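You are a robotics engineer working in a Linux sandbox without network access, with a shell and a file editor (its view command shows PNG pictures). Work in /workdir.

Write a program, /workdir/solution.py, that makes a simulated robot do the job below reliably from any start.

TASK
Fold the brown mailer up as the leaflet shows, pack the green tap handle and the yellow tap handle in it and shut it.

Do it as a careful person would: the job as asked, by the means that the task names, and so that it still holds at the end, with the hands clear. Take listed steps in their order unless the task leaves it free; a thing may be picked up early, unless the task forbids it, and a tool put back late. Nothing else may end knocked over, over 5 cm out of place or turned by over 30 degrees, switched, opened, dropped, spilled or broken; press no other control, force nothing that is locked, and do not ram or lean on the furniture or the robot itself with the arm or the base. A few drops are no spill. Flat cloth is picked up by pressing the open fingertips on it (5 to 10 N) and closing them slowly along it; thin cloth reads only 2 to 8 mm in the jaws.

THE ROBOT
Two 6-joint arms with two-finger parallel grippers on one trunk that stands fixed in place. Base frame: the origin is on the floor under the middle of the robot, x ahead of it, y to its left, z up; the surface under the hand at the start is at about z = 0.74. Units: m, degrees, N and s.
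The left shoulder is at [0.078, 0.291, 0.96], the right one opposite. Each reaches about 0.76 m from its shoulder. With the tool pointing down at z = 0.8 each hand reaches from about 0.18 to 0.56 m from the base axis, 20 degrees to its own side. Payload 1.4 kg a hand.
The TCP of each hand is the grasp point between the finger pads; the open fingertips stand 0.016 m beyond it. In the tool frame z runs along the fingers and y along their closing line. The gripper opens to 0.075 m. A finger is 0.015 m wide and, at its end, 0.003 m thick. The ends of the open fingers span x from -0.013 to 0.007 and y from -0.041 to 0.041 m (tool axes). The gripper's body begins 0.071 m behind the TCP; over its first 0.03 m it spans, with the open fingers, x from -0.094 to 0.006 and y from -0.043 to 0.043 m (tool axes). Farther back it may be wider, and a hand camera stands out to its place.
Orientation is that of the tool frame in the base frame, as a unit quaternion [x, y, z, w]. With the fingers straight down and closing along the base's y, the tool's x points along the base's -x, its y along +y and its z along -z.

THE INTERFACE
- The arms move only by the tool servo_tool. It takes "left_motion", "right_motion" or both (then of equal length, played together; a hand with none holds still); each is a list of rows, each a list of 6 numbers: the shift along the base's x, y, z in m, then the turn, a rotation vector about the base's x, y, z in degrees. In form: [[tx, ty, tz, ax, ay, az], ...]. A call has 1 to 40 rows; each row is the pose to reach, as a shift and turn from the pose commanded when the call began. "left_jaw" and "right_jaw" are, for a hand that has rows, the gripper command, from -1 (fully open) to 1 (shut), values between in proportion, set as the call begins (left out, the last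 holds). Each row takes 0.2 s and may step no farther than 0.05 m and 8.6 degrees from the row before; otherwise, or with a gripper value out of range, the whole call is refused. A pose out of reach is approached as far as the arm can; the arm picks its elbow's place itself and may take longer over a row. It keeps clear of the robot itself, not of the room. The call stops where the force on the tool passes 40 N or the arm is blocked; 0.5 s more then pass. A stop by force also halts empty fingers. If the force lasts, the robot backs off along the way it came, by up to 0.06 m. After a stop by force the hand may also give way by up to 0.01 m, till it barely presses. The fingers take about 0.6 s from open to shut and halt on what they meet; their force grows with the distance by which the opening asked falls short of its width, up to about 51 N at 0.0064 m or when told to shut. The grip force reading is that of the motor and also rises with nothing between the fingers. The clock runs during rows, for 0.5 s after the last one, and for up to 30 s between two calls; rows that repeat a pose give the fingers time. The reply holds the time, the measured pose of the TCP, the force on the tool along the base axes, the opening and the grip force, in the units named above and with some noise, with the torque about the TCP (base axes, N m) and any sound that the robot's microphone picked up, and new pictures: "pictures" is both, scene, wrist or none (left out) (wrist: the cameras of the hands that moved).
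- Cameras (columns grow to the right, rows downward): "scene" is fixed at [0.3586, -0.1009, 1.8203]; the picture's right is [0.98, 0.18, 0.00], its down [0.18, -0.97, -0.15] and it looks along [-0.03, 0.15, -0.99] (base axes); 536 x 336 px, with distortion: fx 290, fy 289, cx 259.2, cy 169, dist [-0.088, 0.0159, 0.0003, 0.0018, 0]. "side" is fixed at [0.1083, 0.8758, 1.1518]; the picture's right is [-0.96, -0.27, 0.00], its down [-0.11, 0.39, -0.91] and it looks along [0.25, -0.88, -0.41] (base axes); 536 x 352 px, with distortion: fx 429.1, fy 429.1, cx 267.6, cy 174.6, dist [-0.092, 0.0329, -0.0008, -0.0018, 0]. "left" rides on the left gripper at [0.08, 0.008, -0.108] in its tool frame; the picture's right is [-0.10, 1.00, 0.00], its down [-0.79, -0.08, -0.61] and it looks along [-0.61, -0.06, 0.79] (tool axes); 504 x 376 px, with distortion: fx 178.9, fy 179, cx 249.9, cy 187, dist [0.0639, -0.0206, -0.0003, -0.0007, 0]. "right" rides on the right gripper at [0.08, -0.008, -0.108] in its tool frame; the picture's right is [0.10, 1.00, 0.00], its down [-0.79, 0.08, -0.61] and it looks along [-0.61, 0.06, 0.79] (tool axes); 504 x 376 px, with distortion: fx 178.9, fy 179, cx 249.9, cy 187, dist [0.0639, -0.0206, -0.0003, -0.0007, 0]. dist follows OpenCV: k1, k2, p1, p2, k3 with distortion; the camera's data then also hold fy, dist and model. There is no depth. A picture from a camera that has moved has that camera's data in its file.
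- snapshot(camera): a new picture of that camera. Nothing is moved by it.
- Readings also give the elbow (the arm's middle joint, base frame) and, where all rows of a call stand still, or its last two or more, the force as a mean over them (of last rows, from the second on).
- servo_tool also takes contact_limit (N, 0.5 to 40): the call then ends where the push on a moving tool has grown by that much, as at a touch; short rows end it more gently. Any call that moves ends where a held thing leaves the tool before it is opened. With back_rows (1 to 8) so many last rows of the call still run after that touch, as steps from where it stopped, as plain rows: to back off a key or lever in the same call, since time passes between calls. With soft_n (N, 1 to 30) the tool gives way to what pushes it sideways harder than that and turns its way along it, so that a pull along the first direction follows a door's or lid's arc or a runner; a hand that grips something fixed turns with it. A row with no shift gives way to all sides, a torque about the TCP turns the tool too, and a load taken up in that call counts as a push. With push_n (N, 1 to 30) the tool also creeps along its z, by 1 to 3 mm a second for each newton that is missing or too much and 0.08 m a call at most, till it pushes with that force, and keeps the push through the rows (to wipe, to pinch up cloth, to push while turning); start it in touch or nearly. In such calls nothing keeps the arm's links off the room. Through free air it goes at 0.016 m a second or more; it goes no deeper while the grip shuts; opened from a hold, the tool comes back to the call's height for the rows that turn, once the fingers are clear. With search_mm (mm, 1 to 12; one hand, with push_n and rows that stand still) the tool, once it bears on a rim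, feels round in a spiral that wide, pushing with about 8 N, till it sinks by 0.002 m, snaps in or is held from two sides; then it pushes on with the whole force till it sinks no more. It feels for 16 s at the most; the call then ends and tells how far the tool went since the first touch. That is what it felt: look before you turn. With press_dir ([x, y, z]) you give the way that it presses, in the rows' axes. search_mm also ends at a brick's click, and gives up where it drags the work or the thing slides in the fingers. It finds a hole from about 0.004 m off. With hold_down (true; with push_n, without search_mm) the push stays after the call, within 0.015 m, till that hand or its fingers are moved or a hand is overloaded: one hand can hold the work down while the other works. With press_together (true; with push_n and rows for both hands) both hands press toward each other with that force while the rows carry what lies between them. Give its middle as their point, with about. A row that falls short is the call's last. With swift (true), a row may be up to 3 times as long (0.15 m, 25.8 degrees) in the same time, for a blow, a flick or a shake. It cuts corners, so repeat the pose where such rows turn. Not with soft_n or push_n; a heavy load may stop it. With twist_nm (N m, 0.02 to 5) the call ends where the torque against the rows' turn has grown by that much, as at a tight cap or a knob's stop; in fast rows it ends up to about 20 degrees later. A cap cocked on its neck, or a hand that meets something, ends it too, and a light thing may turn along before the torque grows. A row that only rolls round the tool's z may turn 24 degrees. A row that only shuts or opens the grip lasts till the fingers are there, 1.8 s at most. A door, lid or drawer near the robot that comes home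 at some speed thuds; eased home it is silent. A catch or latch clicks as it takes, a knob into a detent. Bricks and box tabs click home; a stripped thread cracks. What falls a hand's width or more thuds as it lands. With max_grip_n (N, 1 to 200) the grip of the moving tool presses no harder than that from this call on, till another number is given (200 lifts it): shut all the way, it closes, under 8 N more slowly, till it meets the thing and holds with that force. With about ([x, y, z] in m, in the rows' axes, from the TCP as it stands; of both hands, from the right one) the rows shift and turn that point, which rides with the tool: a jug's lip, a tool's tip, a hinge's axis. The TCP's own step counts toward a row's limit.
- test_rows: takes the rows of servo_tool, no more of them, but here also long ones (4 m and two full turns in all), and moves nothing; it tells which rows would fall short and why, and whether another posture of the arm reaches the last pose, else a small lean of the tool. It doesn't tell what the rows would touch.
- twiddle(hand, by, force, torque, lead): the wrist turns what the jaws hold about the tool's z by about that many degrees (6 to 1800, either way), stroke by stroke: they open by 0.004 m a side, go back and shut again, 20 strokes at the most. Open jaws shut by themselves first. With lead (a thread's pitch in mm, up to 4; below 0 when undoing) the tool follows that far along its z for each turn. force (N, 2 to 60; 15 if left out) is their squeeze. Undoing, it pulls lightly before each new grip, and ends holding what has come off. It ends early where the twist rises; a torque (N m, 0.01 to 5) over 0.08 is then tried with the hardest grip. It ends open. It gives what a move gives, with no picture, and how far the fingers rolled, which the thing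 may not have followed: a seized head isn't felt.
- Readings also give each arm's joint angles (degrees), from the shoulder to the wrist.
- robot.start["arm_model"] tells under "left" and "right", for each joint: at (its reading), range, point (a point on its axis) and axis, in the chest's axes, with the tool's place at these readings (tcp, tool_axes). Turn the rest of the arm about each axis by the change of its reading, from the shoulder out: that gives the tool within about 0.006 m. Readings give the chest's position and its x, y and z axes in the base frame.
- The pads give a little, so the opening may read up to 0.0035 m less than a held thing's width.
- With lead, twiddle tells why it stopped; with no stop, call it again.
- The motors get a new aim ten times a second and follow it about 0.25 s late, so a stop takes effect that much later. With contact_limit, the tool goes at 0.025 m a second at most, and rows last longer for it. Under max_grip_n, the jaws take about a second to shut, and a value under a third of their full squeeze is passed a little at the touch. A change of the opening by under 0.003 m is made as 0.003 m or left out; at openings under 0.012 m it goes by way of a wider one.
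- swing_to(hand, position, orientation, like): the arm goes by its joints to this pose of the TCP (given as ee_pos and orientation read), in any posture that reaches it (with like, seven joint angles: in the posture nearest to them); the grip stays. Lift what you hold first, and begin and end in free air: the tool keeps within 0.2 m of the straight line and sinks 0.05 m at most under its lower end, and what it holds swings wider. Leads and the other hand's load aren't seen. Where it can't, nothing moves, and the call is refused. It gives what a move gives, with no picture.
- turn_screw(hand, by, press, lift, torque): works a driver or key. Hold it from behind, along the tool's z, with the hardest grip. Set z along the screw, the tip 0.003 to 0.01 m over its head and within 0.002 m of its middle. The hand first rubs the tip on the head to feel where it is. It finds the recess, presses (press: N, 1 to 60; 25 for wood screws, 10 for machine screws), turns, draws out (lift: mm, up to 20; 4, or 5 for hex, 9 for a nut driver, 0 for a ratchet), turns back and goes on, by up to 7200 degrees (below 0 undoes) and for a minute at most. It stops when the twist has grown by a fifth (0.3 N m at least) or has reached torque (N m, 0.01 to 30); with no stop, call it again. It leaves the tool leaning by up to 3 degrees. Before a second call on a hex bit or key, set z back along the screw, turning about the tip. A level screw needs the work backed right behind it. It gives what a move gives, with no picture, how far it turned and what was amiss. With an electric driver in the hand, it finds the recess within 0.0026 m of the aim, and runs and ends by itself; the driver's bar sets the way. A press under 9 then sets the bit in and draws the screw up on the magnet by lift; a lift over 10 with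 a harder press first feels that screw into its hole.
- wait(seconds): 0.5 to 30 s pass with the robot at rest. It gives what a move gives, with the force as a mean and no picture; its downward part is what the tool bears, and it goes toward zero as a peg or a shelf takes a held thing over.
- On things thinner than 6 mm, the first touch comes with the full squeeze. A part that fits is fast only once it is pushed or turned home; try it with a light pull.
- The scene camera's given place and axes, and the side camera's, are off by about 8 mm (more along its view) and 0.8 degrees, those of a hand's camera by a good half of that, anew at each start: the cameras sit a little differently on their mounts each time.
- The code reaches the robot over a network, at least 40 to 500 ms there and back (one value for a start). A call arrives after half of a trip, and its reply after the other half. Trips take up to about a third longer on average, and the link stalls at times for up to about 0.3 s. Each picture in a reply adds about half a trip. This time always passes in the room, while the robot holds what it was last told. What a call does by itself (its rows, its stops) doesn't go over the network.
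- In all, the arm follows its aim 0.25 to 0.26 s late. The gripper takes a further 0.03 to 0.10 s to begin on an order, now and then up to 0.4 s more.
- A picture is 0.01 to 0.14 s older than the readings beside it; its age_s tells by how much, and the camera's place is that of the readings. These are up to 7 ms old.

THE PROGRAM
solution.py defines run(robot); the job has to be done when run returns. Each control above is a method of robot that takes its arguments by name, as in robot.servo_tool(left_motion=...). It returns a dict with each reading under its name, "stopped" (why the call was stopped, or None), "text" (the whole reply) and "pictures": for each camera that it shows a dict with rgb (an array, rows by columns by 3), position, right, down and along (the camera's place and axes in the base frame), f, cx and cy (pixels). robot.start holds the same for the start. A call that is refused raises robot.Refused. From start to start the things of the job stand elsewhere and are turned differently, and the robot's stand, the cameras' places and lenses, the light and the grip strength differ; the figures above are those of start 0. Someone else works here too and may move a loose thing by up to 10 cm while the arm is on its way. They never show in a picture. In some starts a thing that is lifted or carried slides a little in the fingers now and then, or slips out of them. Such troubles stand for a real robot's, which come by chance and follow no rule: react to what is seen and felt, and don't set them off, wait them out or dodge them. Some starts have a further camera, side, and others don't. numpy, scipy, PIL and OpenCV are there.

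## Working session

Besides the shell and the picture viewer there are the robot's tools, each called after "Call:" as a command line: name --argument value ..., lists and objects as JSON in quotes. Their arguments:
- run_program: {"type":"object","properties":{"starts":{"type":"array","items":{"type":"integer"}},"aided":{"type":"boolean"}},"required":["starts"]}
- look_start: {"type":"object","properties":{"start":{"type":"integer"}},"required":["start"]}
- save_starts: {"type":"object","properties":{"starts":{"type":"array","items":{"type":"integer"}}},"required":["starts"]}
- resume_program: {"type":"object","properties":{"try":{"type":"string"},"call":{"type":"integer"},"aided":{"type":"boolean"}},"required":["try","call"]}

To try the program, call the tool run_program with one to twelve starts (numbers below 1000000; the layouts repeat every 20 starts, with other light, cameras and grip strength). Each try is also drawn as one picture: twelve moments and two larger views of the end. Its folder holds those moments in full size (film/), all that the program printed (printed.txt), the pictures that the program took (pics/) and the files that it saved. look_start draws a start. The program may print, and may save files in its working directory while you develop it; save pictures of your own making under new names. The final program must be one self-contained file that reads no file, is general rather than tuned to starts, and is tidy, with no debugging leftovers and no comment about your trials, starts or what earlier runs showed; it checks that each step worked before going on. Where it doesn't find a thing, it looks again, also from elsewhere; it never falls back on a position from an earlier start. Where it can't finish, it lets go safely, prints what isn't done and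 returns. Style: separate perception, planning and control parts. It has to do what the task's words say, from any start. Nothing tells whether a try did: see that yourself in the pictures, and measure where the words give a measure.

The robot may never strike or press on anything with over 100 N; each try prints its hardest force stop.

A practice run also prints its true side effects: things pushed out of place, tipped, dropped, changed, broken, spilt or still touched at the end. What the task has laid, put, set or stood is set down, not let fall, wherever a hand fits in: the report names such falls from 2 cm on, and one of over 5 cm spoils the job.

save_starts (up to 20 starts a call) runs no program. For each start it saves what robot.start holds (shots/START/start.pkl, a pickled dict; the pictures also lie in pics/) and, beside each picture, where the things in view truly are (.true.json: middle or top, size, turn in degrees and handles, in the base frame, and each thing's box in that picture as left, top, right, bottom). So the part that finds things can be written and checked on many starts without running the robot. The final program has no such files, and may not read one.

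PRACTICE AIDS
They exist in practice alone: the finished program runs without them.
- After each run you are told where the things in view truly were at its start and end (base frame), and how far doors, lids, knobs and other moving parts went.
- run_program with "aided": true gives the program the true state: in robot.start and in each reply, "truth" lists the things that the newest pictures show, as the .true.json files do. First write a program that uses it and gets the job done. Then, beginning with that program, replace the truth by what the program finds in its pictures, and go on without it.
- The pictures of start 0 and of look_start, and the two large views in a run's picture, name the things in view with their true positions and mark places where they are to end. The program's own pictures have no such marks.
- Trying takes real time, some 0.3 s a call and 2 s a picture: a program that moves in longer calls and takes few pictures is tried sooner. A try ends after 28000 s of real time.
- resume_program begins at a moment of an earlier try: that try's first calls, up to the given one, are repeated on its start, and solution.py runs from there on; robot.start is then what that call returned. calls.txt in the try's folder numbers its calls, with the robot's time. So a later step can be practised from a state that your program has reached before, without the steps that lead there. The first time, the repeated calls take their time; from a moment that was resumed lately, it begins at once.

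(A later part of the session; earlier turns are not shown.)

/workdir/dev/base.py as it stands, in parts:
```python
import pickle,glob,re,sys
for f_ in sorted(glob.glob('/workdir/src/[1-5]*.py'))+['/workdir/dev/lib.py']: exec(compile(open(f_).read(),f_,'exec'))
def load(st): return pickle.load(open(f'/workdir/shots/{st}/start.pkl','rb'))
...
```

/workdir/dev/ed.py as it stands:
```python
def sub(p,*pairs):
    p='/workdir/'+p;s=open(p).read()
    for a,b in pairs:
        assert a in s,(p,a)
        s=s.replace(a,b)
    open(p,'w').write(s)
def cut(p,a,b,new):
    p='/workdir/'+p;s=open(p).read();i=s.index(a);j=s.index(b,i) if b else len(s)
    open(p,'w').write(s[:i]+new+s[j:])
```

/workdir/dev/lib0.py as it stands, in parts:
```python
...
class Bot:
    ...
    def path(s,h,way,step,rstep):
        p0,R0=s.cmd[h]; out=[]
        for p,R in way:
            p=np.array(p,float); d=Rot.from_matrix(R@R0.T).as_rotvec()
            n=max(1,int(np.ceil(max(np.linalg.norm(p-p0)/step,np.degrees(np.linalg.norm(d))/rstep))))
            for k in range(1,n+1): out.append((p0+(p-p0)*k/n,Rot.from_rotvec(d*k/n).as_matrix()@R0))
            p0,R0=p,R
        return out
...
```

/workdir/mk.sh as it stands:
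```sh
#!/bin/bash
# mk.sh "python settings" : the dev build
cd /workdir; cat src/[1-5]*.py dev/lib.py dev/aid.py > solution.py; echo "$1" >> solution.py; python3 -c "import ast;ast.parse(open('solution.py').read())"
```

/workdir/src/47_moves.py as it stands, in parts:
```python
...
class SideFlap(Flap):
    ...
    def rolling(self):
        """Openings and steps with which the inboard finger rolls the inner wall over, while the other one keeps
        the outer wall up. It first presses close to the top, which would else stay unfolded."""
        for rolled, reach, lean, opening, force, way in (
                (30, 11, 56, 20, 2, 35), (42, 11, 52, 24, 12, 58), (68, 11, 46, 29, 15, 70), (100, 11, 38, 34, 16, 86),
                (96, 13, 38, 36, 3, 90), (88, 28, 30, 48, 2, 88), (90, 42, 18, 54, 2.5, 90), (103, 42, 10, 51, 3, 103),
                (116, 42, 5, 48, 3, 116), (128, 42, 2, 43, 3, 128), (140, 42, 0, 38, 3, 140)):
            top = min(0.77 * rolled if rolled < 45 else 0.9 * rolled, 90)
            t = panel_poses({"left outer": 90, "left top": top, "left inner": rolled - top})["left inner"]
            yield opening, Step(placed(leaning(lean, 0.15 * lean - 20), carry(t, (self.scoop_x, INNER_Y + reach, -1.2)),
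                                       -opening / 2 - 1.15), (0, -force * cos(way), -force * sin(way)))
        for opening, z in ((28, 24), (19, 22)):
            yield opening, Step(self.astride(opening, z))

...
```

```bash
cd /workdir; cat src/50_control.py src/55_bench.py
```

```text
# ======================================================================================
# Control
# ======================================================================================

FRICTION_LAG = np.array([0.48, 0.5, 0.6, 0.85, 0.85, 0.85])
LAG_PER_TORQUE = np.array([0.1, 0.125, 0.09, 0.25, 1.2, 0.0]) / 1000
UNBORNE_WEIGHT = 0.03
JOINT_STIFFNESS = np.array([70.0, 70.0, 70.0, 20.0, 20.0, 10.0]) * 1000
ROW_SHIFT, ROW_TURN, MOST_ROWS = 48.0, 8.3, 40


def read_pose(reply, hand):
    x, y, z, w = unit(reply[f"{hand}_orientation"])
    v = np.array([x, y, z])
    matrix = (w * w - v @ v) * np.eye(3) + 2 * np.outer(v, v) + 2 * w * np.cross(np.eye(3), v)
    return pose(matrix, np.array(reply[f"{hand}_ee_pos"]) * 1000)


class Arm:
    """One arm: its readings, its errors as far as they are known, and what it was last told."""

    def __init__(self, name, start):
        self.name = name
        chest = pose(np.array(start["chest axes"]).T, np.array(start["chest position"]) * 1000)
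        self.chain = self.nominal = Chain(start["arm_model"][name], chest)
        self.mount = self.given_mount = inverse(read_pose(start, name)) @ camera_pose(start["pictures"][name])
        self.lags = np.array([FRICTION_LAG, FRICTION_LAG])
        self.read(start)
        self.give_in()

    def read(self, reply):
        coarse = np.array(reply[f"{self.name}_joint angles"])[JOINTS]
        fine = self.nominal.solve(read_pose(reply, self.name), coarse)
        self.q = coarse if fine is None or np.abs(fine - coarse).max() > 1 else fine
        self.opening = reply[f"{self.name}_gripper_width"] * 1000
        self.force = np.array(reply[f"{self.name}_wrist_force"])

    def give_in(self):
        """The robot has taken the measured pose as its command."""
        self.aim, self.goal, self.push = self.q.copy(), self.q.copy(), np.zeros(3)

    @property
    def pose(self):
        return self.chain.forward(self.q)

    @property
    def target(self):
        return self.chain.forward(self.goal)

    @property
    def parts(self):
        return arm_parts(self.chain, self.q, self.opening)

    @property
    def miss(self):
        """From where the fingertips are to where they are meant to be."""
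        return carry(self.target, TIP) - carry(self.pose, TIP)

    def trace(self, steps):
        """Joint readings that put the true tool at each step's pose."""
        goals = [self.goal]
        for step in steps:
            goals.append(self.chain.reach(step.pose, goals[-1], LEEWAY))
            if goals[-1] is None:
                raise Unreachable(f"the {self.name} arm cannot reach a pose that it needs")
        return np.array(goals[1:])

    def bend(self, q, push):
        """How far the soft joints must be commanded beyond their place to push with this force,
        and by how much more their friction then makes them trail."""
        torque, weight = self.chain.jacobian(q, TIP)[1][:3].T @ push, self.chain.weight(q)
        return (np.degrees((torque - UNBORNE_WEIGHT * weight) / JOINT_STIFFNESS),
                LAG_PER_TORQUE * np.abs(torque - weight))

    def push_for(self, shift):
        """The force with which the soft joints resist this shift of the fingertips."""
        jacobian = self.chain.jacobian(self.q, TIP)[1][:3]
        return np.linalg.solve(jacobian / JOINT_STIFFNESS @ jacobian.T, shift)

    def lead(self, goals, steps, linger):
        """Commands for the rows: ahead of the goal by the friction's lag while a joint moves."""
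        aims, bend = [], self.bend(self.goal, self.push)[0]
        was = self.goal if np.any(self.push) else self.q
        for goal, step in zip(goals, steps):
            before, (bend, lag) = bend, self.bend(goal, step.push)
            way = np.clip((goal - was) / 0.04 + np.clip((bend - before) / 0.1, -1, 1), -1, 1)
            aims.append(goal + bend + way * (lag + np.where(way > 0, *self.lags)))
            was = goal
        aims += [aims[-1]] * linger + [was + bend]
        limits = self.chain.limits
        return np.clip([self.kept_off(aim) for aim in aims], limits[:, 0] + 0.3, limits[:, 1] - 0.3), way

    def kept_off(self, aim):
        """The command, moved ahead if it lies in the space that the robot keeps free before its trunk."""
        short = 4.0 - trunk_gap(self.nominal, aim)
        moved = self.nominal.solve(shifted(self.nominal.forward(aim), (short, 0, 0)), aim) if short > 0 else None
        return aim if moved is None else moved

    def learn(self, way):
        """After a move through free air, what is left of each joint's error is a lag misjudged."""
        for j in np.flatnonzero(np.abs(way) == 1):
            row = 0 if way[j] > 0 else 1
            self.lags[row, j] += 0.5 * np.clip((self.goal[j] - self.q[j]) * way[j], -0.4, 0.4)


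class Rig:
    """Both arms and the cameras."""

    def __init__(self, robot):
        self.robot = robot
        self.reply = robot.start
        self.clicks = 0
        self.adrift = set()
        self.calibrated = False
        self.scene = camera_pose(robot.start["pictures"]["scene"])
        self.casts = {camera: colour_cast(picture["rgb"]) for camera, picture in robot.start["pictures"].items()}
        self.arms = {hand: Arm(hand, robot.start) for hand in HANDS}

    def call(self, control, **arguments):
        self.reply = getattr(self.robot, control)(**arguments)
        self.clicks += "click" in self.reply["text"]
        for arm in self.arms.values():
            arm.read(self.reply)
        return self.reply

    def look(self, camera):
        """A new picture, with what the arms cover left out of account."""
        view = View(camera, self.robot.snapshot(camera=camera)["pictures"][camera], self.casts[camera])
        if camera in self.arms:
            arm = self.arms[camera]
            view.joints = arm.nominal.solve(view.given @ inverse(arm.given_mount), arm.q)
            view.opening, view.pose = arm.opening, arm.chain.forward(view.joints) @ arm.mount
        else:
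            view.pose = self.scene
        view.hide([part for arm in self.arms.values() for part in arm.parts])
        return view

    def move(self, paths, speed=30.0, spin=6.0, jaws=None, linger=1, free=False, **options):
        """Takes the hands along their paths of steps together; speed and spin are for one row."""
        steps = {hand: subdivide(Step(self.arms[hand].target, self.arms[hand].push), path, speed, spin)
                 for hand, path in paths.items()}
        count = max(map(len, steps.values()))
        aims, goals, ways = {}, {}, {}
        for hand, own in steps.items():
            arm = self.arms[hand]
            goals[hand] = arm.trace(own)
            aims[hand], ways[hand] = arm.lead(goals[hand], own, linger + count - len(own))
        for hand, opening in (jaws or {}).items():
            options[f"{hand}_jaw"] = float(np.clip(1 - 2 * opening / JAW_SPAN, -1, 1))
        self.play(aims, options)
        for hand, own in steps.items():
            arm = self.arms[hand]
            arm.goal, arm.push = goals[hand][-1], own[-1].push
            if free:
                arm.learn(ways[hand])

    def paced(self, rows):
        """The rows, with more between them wherever one step would be too long."""
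        last, out = {hand: self.arms[hand].aim for hand in rows[0]}, []
        for row in rows:
            parts = max(row_count(*map(self.arms[hand].nominal.forward, (last[hand], row[hand])),
                                  ROW_SHIFT, ROW_TURN, (0, 0, 0)) for hand in row)
            out += [{hand: last[hand] + (row[hand] - last[hand]) * (k + 1) / parts for hand in row}
                    for k in range(parts)]
            last = row
        return out

    def play(self, aims, options):
        """Sends joint commands as rows. A stop because card has slid off the fingers is no trouble."""
        rows = [dict(zip(aims, row)) for row in zip(*aims.values())]
        while rows:
            rows = self.paced(rows)
            chunk, rows = rows[:MOST_ROWS], rows[MOST_ROWS:]
            for hand in chunk[0]:
                arm = self.arms[hand]
                origin = arm.nominal.forward(arm.aim)
                options[f"{hand}_motion"] = [
                    [*(t[:3, 3] - origin[:3, 3]) / 1000, *rotation_vector(t[:3, :3] @ origin[:3, :3].T)]
                    for t in (arm.nominal.forward(row[hand]) for row in chunk)]
                arm.aim = chunk[-1][hand]
            reply = self.call("servo_tool", **options)
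            if "left the tool" in (reply["stopped"] or ""):
                held = {hand: arm.aim for hand, arm in self.arms.items()}
                rows = [{**held, **row} for row in chunk[int(re.search(r"row (\d+)", reply["stopped"])[1]) - 1:] + rows]
                for arm in self.arms.values():
                    arm.aim = arm.q.copy()
            elif reply["stopped"] or "out of reach" in reply["text"]:
                for hand in HANDS if reply["stopped"] else chunk[0]:
                    self.arms[hand].give_in()
                    self.adrift.add(hand)
                raise Trouble(f"a move ended early: {reply['stopped'] or 'out of reach'}")

    def anchor(self, hand):
        """After a move that ended early, makes sure of a free hand's command by giving it anew."""
        if hand in self.adrift:
            arm = self.arms[hand]
            arm.give_in()
            self.call("swing_to", hand=hand, position=self.reply[f"{hand}_ee_pos"],
                      orientation=self.reply[f"{hand}_orientation"], like=self.reply[f"{hand}_joint angles"])
            self.adrift.remove(hand)

    def follow(self, paths, speed=5.0, most=8.0, rows=2, gain=(0.8, 0.8, 0.8)):
        """Takes hands along paths against a load, pushing harder, up to a limit, wherever they fall behind."""
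        steps = {hand: subdivide(Step(self.arms[hand].target, self.arms[hand].push), path, speed, 6.0)
                 for hand, path in paths.items()}
        extra = {hand: np.zeros(3) for hand in paths}
        for first in range(0, max(map(len, steps.values())), rows):
            self.move({hand: [Step(step.pose, step.push + extra[hand]) for step in own[first:first + rows]]
                       for hand, own in steps.items() if first < len(own)})
            for hand in paths:
                extra[hand] += gain * self.arms[hand].push_for(self.arms[hand].miss * np.sign(gain))
                extra[hand] *= min(1.0, most / (np.linalg.norm(extra[hand]) + 1e-9))

    def settle(self, *hands, within=0.7):
        """Nudges hands that are in free air until they are where they are meant to be."""
        for _ in range(3):
            off = [hand for hand in hands if np.linalg.norm(self.arms[hand].miss) > within]
            if not off:
                return
            self.move({hand: [Step(self.arms[hand].target)] for hand in off}, linger=2, free=True)

    def grip(self, hand, opening, **options):
        """Opens or shuts the fingers while the arm holds still."""
        self.call("servo_tool", **{f"{hand}_motion": [[0.0] * 6] * 2,
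                                   f"{hand}_jaw": float(np.clip(1 - 2 * opening / JAW_SPAN, -1, 1))}, **options)


class Bench:
    """The hands at the table: what is known of the things on it, and moves in the mailer's frame."""

    def __init__(self, rig):
        self.rig = rig
        self.place = self.leaflet = None
        self.folds = {name: 0.0 for name in PANELS if name != "floor"}
        self.locked = set()
        self.handles = {}
        self.holds = {}
        self.laden = set()

    def world(self, hand, step):
        step, frame = as_step(step), self.place @ MIRROR[hand]
        return Step(frame @ step.pose @ MIRROR[hand], frame[:3, :3] @ step.push)

    def local(self, hand, measured=False):
        """Where a hand is meant to be, or is, in the frame of its moves."""
        arm = self.rig.arms[hand]
        return MIRROR[hand] @ inverse(self.place) @ (arm.pose if measured else arm.target) @ MIRROR[hand]

    def go(self, hand, path, opening=None, **options):
        self.rig.move({hand: [self.world(hand, step) for step in path]},
                      jaws=None if opening is None else {hand: opening}, **options)

    def follow(self, hand, path, **options):
        self.rig.follow({hand: [self.world(hand, step) for step in path]}, **options)

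    def withdraw(self, hand, *shifts, back=0.0, speed=15.0):
        """Stops pushing, draws the tool back along its fingers and then shifts it."""
        tool = self.local(hand)
        self.go(hand, [tool, drawn_back(tool, back)] + [shifted(drawn_back(tool, back), s) for s in shifts], speed=speed)

    def obstacles(self):
        things = [(self.place, mailer_points(self.folds)), (self.leaflet, LEAFLET_POINTS), (np.eye(4), [UP])]
        things += [(place, HANDLE_POINTS) for place in self.handles.values()]
        return np.vstack([carry(place, points) for place, points in things if place is not None])

    def router(self, hand, opening, things):
        arm = self.rig.arms[hand]
        return Router(arm.chain, SIDE[hand], max(arm.opening, opening), things,
                      np.vstack(self.rig.arms[OTHER[hand]].parts))

    def travel(self, hand, tool, opening=None):
        """Takes a hand through free air to a pose in the base frame."""
        self.let_go(hand)
        arm = self.rig.arms[hand]
        if opening in (None, JAW_SPAN) and arm.opening > 70 and row_count(arm.target, tool, 10, 3) == 1:
            return
        path = self.router(hand, opening or 0.0, self.obstacles()).plan(arm.goal, tool)
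        self.rig.move({hand: path}, speed=40, spin=8, jaws=None if opening is None else {hand: opening}, free=True)

    def approach(self, hand, step, opening=None):
        self.travel(hand, self.world(hand, step).pose, opening)

    def step_aside(self, *hands):
        for hand in hands:
            self.travel(hand, aside(hand), JAW_SPAN)

    def look(self, camera):
        """A picture, with the arms and the leaflet left out of account."""
        view = self.rig.look(camera)
        if self.leaflet is not None:
            view.hide([carry(self.leaflet, LEAFLET_POINTS)], 6)
        return view

    def search(self, what, hands, finder, least):
        """What a finder makes out with this least fit, in pictures from more and more places."""
        place, fit = finder(self.look("scene"))
        for hand in hands:
            for viewpoint in searching(hand):
                if fit < least:
                    self.travel(hand, viewpoint, JAW_SPAN)
                    place, fit = finder(self.look(hand))
        if fit < least:
            raise Trouble(f"{what} is nowhere to be seen")
        return place

    def locate(self, colour):
        """Finds a handle, first with its own hand's camera near where it was and then anywhere."""
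        hand, fit = HANDLES[colour], 0.0
        if colour in self.handles:
            place, fit = find_handle(self.look(hand), colour, self.handles[colour][:3, 3])
        if fit < 0.33:
            place = self.search(f"the {colour} handle", [hand], lambda view: find_handle(view, colour), 0.33)
        self.handles[colour] = place

    def look_out(self, hand):
        self.travel(hand, lookout(hand, self.place), JAW_SPAN)

    def measure(self, views, doubtful):
        place, folds, fit = track(views, self.place, self.folds, doubtful, self.locked)
        if fit < 50:
            raise Trouble("the pictures do not show the mailer as it should be")
        self.place, self.folds = place, folds

    def survey(self, looker=None, expected=None):
        """Measures the mailer's place and folds anew. A free hand may go to where it sees it well."""
        self.folds.update(expected or {})
        if looker:
            self.look_out(looker)
        self.measure([self.rig.look(camera) for camera in ("scene", *HANDS)], list(expected or {}))

    def take_stock(self):
        """Measures the mailer with all of its folds in doubt."""
        self.look_out("left")
        self.survey("right", self.folds)

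    def hold(self, hand, spot):
        """Presses the mailer on the table with a hand's fingertips."""
        if self.holds.get(hand) == spot:
            return
        lean, point, force, opening = HOLDS[spot]
        point = np.array([*point, CARD])
        self.approach(hand, touching(lean, point, clear=70), opening)
        self.go(hand, [touching(lean, point, clear=9)], free=True)
        self.rig.settle(hand)
        self.go(hand, [touching(lean, point), touching(lean, point, force=force)], speed=3)
        self.holds[hand] = spot

    def hold_wall(self, hand, wall):
        """Pinches a wall of the box and presses it on the table."""
        if self.holds.get(hand) == wall:
            return
        grip, thickest = WALL_GRIPS[wall]
        self.approach(hand, shifted(grip, (-15, 0, 50)), 36)
        self.go(hand, [shifted(grip, 26 * UP)], free=True)
        self.rig.settle(hand)
        self.go(hand, [grip], speed=10)
        self.pinch(hand, f"the {wall}", 1.0, thickest)
        self.go(hand, [Step(grip, -10 * UP)])
        self.holds[hand] = wall

    def let_go(self, hand):
        spot = self.holds.pop(hand, None)
        if spot in WALL_GRIPS:
            self.go(hand, [self.local(hand)])
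            self.rig.grip(hand, 30)
            self.withdraw(hand, (0, 0, 26), (-18, 0, 60))
        elif spot == "back wall":
            self.withdraw(hand, (15, 10, 0), (15, 70, 20))
        elif spot:
            self.withdraw(hand, (0, 0, 65))

    def pinch(self, hand, what, thinnest=1.0, thickest=4.5):
        self.rig.grip(hand, 0)
        if not thinnest < self.rig.arms[hand].opening < thickest:
            raise Trouble(f"the {hand} fingers did not get hold of {what}")

    def require(self, fold, low, high=180.0):
        if not low < self.folds[fold] < high:
            raise Trouble(f"the crease of the {fold} stands at {self.folds[fold]:.0f} degrees")

    def release(self):
        """Gets both hands off whatever they are at."""
        for hand in sorted(HANDS, key=self.holds.__contains__):
            arm = self.rig.arms[hand]
            if hand in self.holds:
                self.let_go(hand)
            elif arm.pose[2, 3] < TABLE_Z + 190:
                self.rig.move({hand: [arm.pose]})
                if hand in self.laden and arm.opening > HANDLE_WIDTH / 2:
                    self.rig.move({hand: [shifted(arm.pose, (TABLE_Z + 5 - carry(arm.pose, TIP)[2]) * UP)]}, speed=8)
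                self.laden.discard(hand)
                self.rig.grip(hand, arm.opening + 20 * (arm.opening > 1), max_grip_n=200)
                self.rig.move({hand: [drawn_back(arm.target, 60)]}, speed=10)
            self.rig.anchor(hand)
        self.step_aside(*HANDS)
```

```bash
cd /workdir; cat dev/aid.py; cat dev/lib.py | head -80
```

```text
class Spy:
    """keeps the newest pictures and truth"""
    def __init__(s,robot): s.r=robot;s.start=robot.start;s.Refused=robot.Refused;s.pics={};s.T={};s.calls=0;s.t=0
    def __getattr__(s,n):
        def f(**k):
            r=getattr(s.r,n)(**k);s.calls+=1;s.t=r.get('time_s',s.t)
            if n=='snapshot':
                c=k['camera'];p=dict(r['pictures'][c]);p['rgb']=cv2.imencode('.png',np.asarray(p['rgb'],np.uint8))[1];s.pics[c]=p;s.T.update(truth(r))
            elif r.get('stopped'): print('  STOP',r['stopped'][:100])
            elif 'out of reach' in r['text']: print('  REACH',[l for l in r['text'].split('\n') if 'reach' in l])
            return r
        return f
def short(folds,was=None):
    return ' '.join(f"{AB[k]}={a:.0f}" for k,a in folds.items() if abs(a-(was or {}).get(k,0))>(1.6 if was else .6))
def caller():
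    fs=[f.name for f in traceback.extract_stack() if hasattr(Job,f.name) and f.name not in('survey','measure','look','go','follow','__init__','peek')]
    return fs[-1] if fs else '?'
class Traced(Rig):
    def move(s,paths,*a,**k):
        Rig.move(s,paths,*a,**k)
        if not k.get('free') and 'job' in NOW: NOW['job'].peek(list(paths)[0])
NOW={}
class Aided(Job):
    C=np.eye(4);n=0;last={}
    def log(s,kind,**d):
        spy=s.rig.robot;s.n+=1
        pickle.dump(dict(kind=kind,by=caller(),job=plain(s),pics=dict(spy.pics),T=dict(spy.T),**d),open('log%03d.pkl'%s.n,'wb'));spy.pics={};spy.T={}
    def calibrate(s):
        spy=s.rig.robot;look=s.rig.look;V=[]
        def keep(c): v=look(c);V.append((c,spy.pics[c],v.joints,v.opening));return v
        s.rig.look=keep;before=plain(s.place)
        try: Job.calibrate(s)
        finally: del s.rig.look;s.log('cal',views=V,before=before)
        s.rig.look('scene')
        if 'brown mailer' in spy.T:
            t=true_place(spy.T);s.C=s.place@inverse(t);print('cal: place off',place_of(s.place)-place_of(t),'leaflet',place_of(s.leaflet))
    def measure(s,views,changed):
        spy=s.rig.robot;T=dict(spy.T);s.log('survey',changed=changed);F=true_folds(T);was=s.place;t0=time.process_time()
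        place,folds,fit=track(views,s.place,s.folds,changed,s.locked)
        e=place_of(place)-place_of(s.C@true_place(T)) if 'brown mailer' in T else np.full(3,np.nan)
        bad=' '.join(f"{AB[k]}~{folds[k]:.0f}/{a:.0f}" for k,a in F.items() if abs(folds[k]-a)>3.5)
        print(f"{s.n} {caller()} c{spy.calls} {place_of(place).round(1).tolist()} d{(place_of(place)-place_of(was)).round().astype(int).tolist()} e{e.round(1).tolist()} fit{fit:.0f}",short(F,s.last),'|',bad);s.last={**s.last,**F}
        if fit<50: raise Trouble("the pictures do not show the mailer as it should be")
        s.place,s.folds=place,folds
    def regauge(s,c,grasp):
        g=Job.regauge(s,c,grasp);T=s.rig.robot.T.get(c+' tap handle');a=s.rig.arms[HANDLES[c]]
        if T: print('  regauge',c,round(g[0,3],1),'true',(inverse(s.C@planar(T['centre'][0]*1000,T['centre'][1]*1000,T['yaw']))@a.pose)[:2,3].round(1),'o',round(a.opening,1))
        return g
    def peek(s,hand,force=False):
        if caller() not in TRACE and not force: return
        spy=s.rig.robot;spy.T={}
        for c in PEEK or (hand,): spy.snapshot(camera=c)
        F=true_folds(spy.T);P=place_of(inverse(s.place)@s.C@true_place(spy.T)).round() if 'brown mailer' in spy.T else np.zeros(3)
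        I=lambda v:','.join(str(int(round(x))) for x in v);a=s.rig.arms[hand]
        print(f'  c{spy.calls}',hand[0],I(carry(s.local(hand,True),TIP)),'m'+I(a.miss),'p'+I(a.push),f'o{a.opening:.0f}','box'+I(P) if np.abs(P).max()>0 else '',short(F,s.last));s.last={**s.last,**F}
    def locate(s,c):
        Job.locate(s,c);T=s.rig.robot.T.get(c+' tap handle');s.log('handle',colour=c)
        if T: print(f'{s.n} {c}',place_of(s.handles[c]).round().tolist(),'off',wrap(place_of(s.handles[c])-place_of(s.C@planar(T['centre'][0]*1000,T['centre'][1]*1000,T['yaw']))).round(1).tolist())
    def pinch(s,hand,what,*a):
        try: Job.pinch(s,hand,what,*a)
        finally: print('  pinch',what,round(s.rig.arms[hand].opening,1))
    def release(s):
        e=sys.exc_info()[1];print('  at',[f'{f.name}:{f.lineno}' for f in traceback.extract_tb(e.__traceback__)][1:]) if e else 0
        spy=s.rig.robot;spy.T={}
        for c in ('scene',*HANDS): spy.snapshot(camera=c)
        print('  state',short(true_folds(spy.T)));s.log('fail');Job.release(s)
import sys,builtins
def print(*a):
    line=' '.join(map(str,a));open('log.txt','a').write(line+'\n')
    if line.startswith(('Try','END','TROUBLE','CRASH')): builtins.print(line[:110])
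TRACE=();PEEK=HANDS;GOES=HANDS;RESUME=None;UNTIL=99
def run(robot):
    spy=Spy(robot);first=0
    if RESUME:
        d=pickle.load(open('/workdir/runs/%s/step%02d.pkl'%RESUME,'rb'));job=unplain(d['job']);job.rig.robot=spy;first=RESUME[1];spy.calls=d['calls']
    else: job=Aided(Traced(spy))
    NOW["job"]=job
    for k,(what,step) in list(enumerate(STEPS))[first:UNTIL]:
        if k>first:
            job.rig.call('wait',seconds=0.5);pickle.dump(dict(job=plain(job),calls=spy.calls),open('step%02d.pkl'%k,'wb'))
        print(f'== {k} {what} call {spy.calls} t {spy.t:.0f}')
        try:
            if not persist(job,what,getattr(Aided,step.__name__)): print('TROUBLE',k,what);return
        except Exception as e:
            print('CRASH',k,repr(e));print(traceback.format_exc());return
    print('END t',spy.t)
import pickle, os, time, traceback
np.set_printoptions(precision=2,suppress=True,linewidth=200)
def truth(r):
    return {t['name'].replace('brown mailer ',''):t for t in r.get('truth',[])}
TN={'back':'back wall','front':'front wall','lid':'lid','tuck':'tuck flap'};AB={'back':'B','front':'F','lid':'lid','tuck':'tuck'}
for s_,S_ in(('left','L'),('right','R')):
    for a_,b_,c_ in(('back ear','back ear','be'),('front ear','front ear','fe'),('outer','outer wall','o'),('top','wall top','t'),('inner','inner wall','i'),('wing','lid wing','w')):
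        TN[f'{s_} {a_}']=f'{s_} {b_}';AB[f'{s_} {a_}']=S_+c_
def true_folds(T): return {k:T[n]['now'] for k,n in TN.items() if n in T}
def true_place(T):
    m=T['brown mailer']; return planar(m['centre'][0]*1000,m['centre'][1]*1000,m['yaw']+90)
def plain(x):
    if isinstance(x,dict): return {k:plain(v) for k,v in x.items()}
    if isinstance(x,(list,tuple)): return type(x)(plain(v) for v in x)
    if type(x).__name__ in('Job','Aided','Rig','Traced','Arm','Chain','Belief'): return {'__class':type(x).__name__,**{k:plain(v) for k,v in x.__dict__.items() if k!='robot'}}
    return x
def unplain(x):
    if isinstance(x,dict):
        d={k:unplain(v) for k,v in x.items()}
        if '__class' in d:
            c=globals()[d.pop('__class')];o=c.__new__(c);o.__dict__=d
            if 'offsets' in d: o.nominal=o.chain;o.chain=o.chain.corrected(d.pop('offsets'))
            return o
        return d
    if isinstance(x,(list,tuple)): return type(x)(unplain(v) for v in x)
    return x
def overlay(v,M,folds={},scale=1):
    im=cv2.resize(np.uint8(np.clip(v.rgb[...,::-1],0,255)*(0.7+0.3*v.clear[...,None])),None,fx=scale,fy=scale,interpolation=cv2.INTER_CUBIC)
    for k,t in panel_poses(folds).items():
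        c=np.array([[*p[:2],CARD/2] for p in PANELS[k][3]]);c=np.vstack([c,c[:1]])
        pts=np.vstack([np.linspace(a,b,max(2,int(np.linalg.norm(a-b)/3))) for a,b in zip(c,c[1:])])
        w=carry(M@t,pts);w=w[carry(inverse(v.pose),w)[:,2]>20]
        for p in (v.project(w)+0.5)*scale-0.5: cv2.circle(im,(int(round(p[0])),int(round(p[1]))),0,(255,255,0))
    return im
```

```bash
cd /workdir; cat > /tmp/e.py <<'E'
import sys;sys.path.insert(0,'/workdir/dev')
from ed import *
sub('src/47_moves.py',("(68, 11, 46, 29, 15, 70), (100, 11, 38, 34, 16, 86)","(68, 11, 46, 29, 14, 70), (100, 11, 38, 34, 13, 86)"))
E
python3 /tmp/e.py; cd dev; python3 dry.py 0,3 2>&1 | tail -5; cd ..; ./mk.sh "UNTIL=99;TRIES=4;TRACE=('roll_side',);PEEK=()"
```

```text
0 3 crease_walls:214 {'joint': 7}
0 3 crease_walls/hold:220 {'trunk': 2}
0 6 raise_front_wall:257 {'trunk': 3}
3 6 raise_front_wall:257 {'trunk': 4}
```

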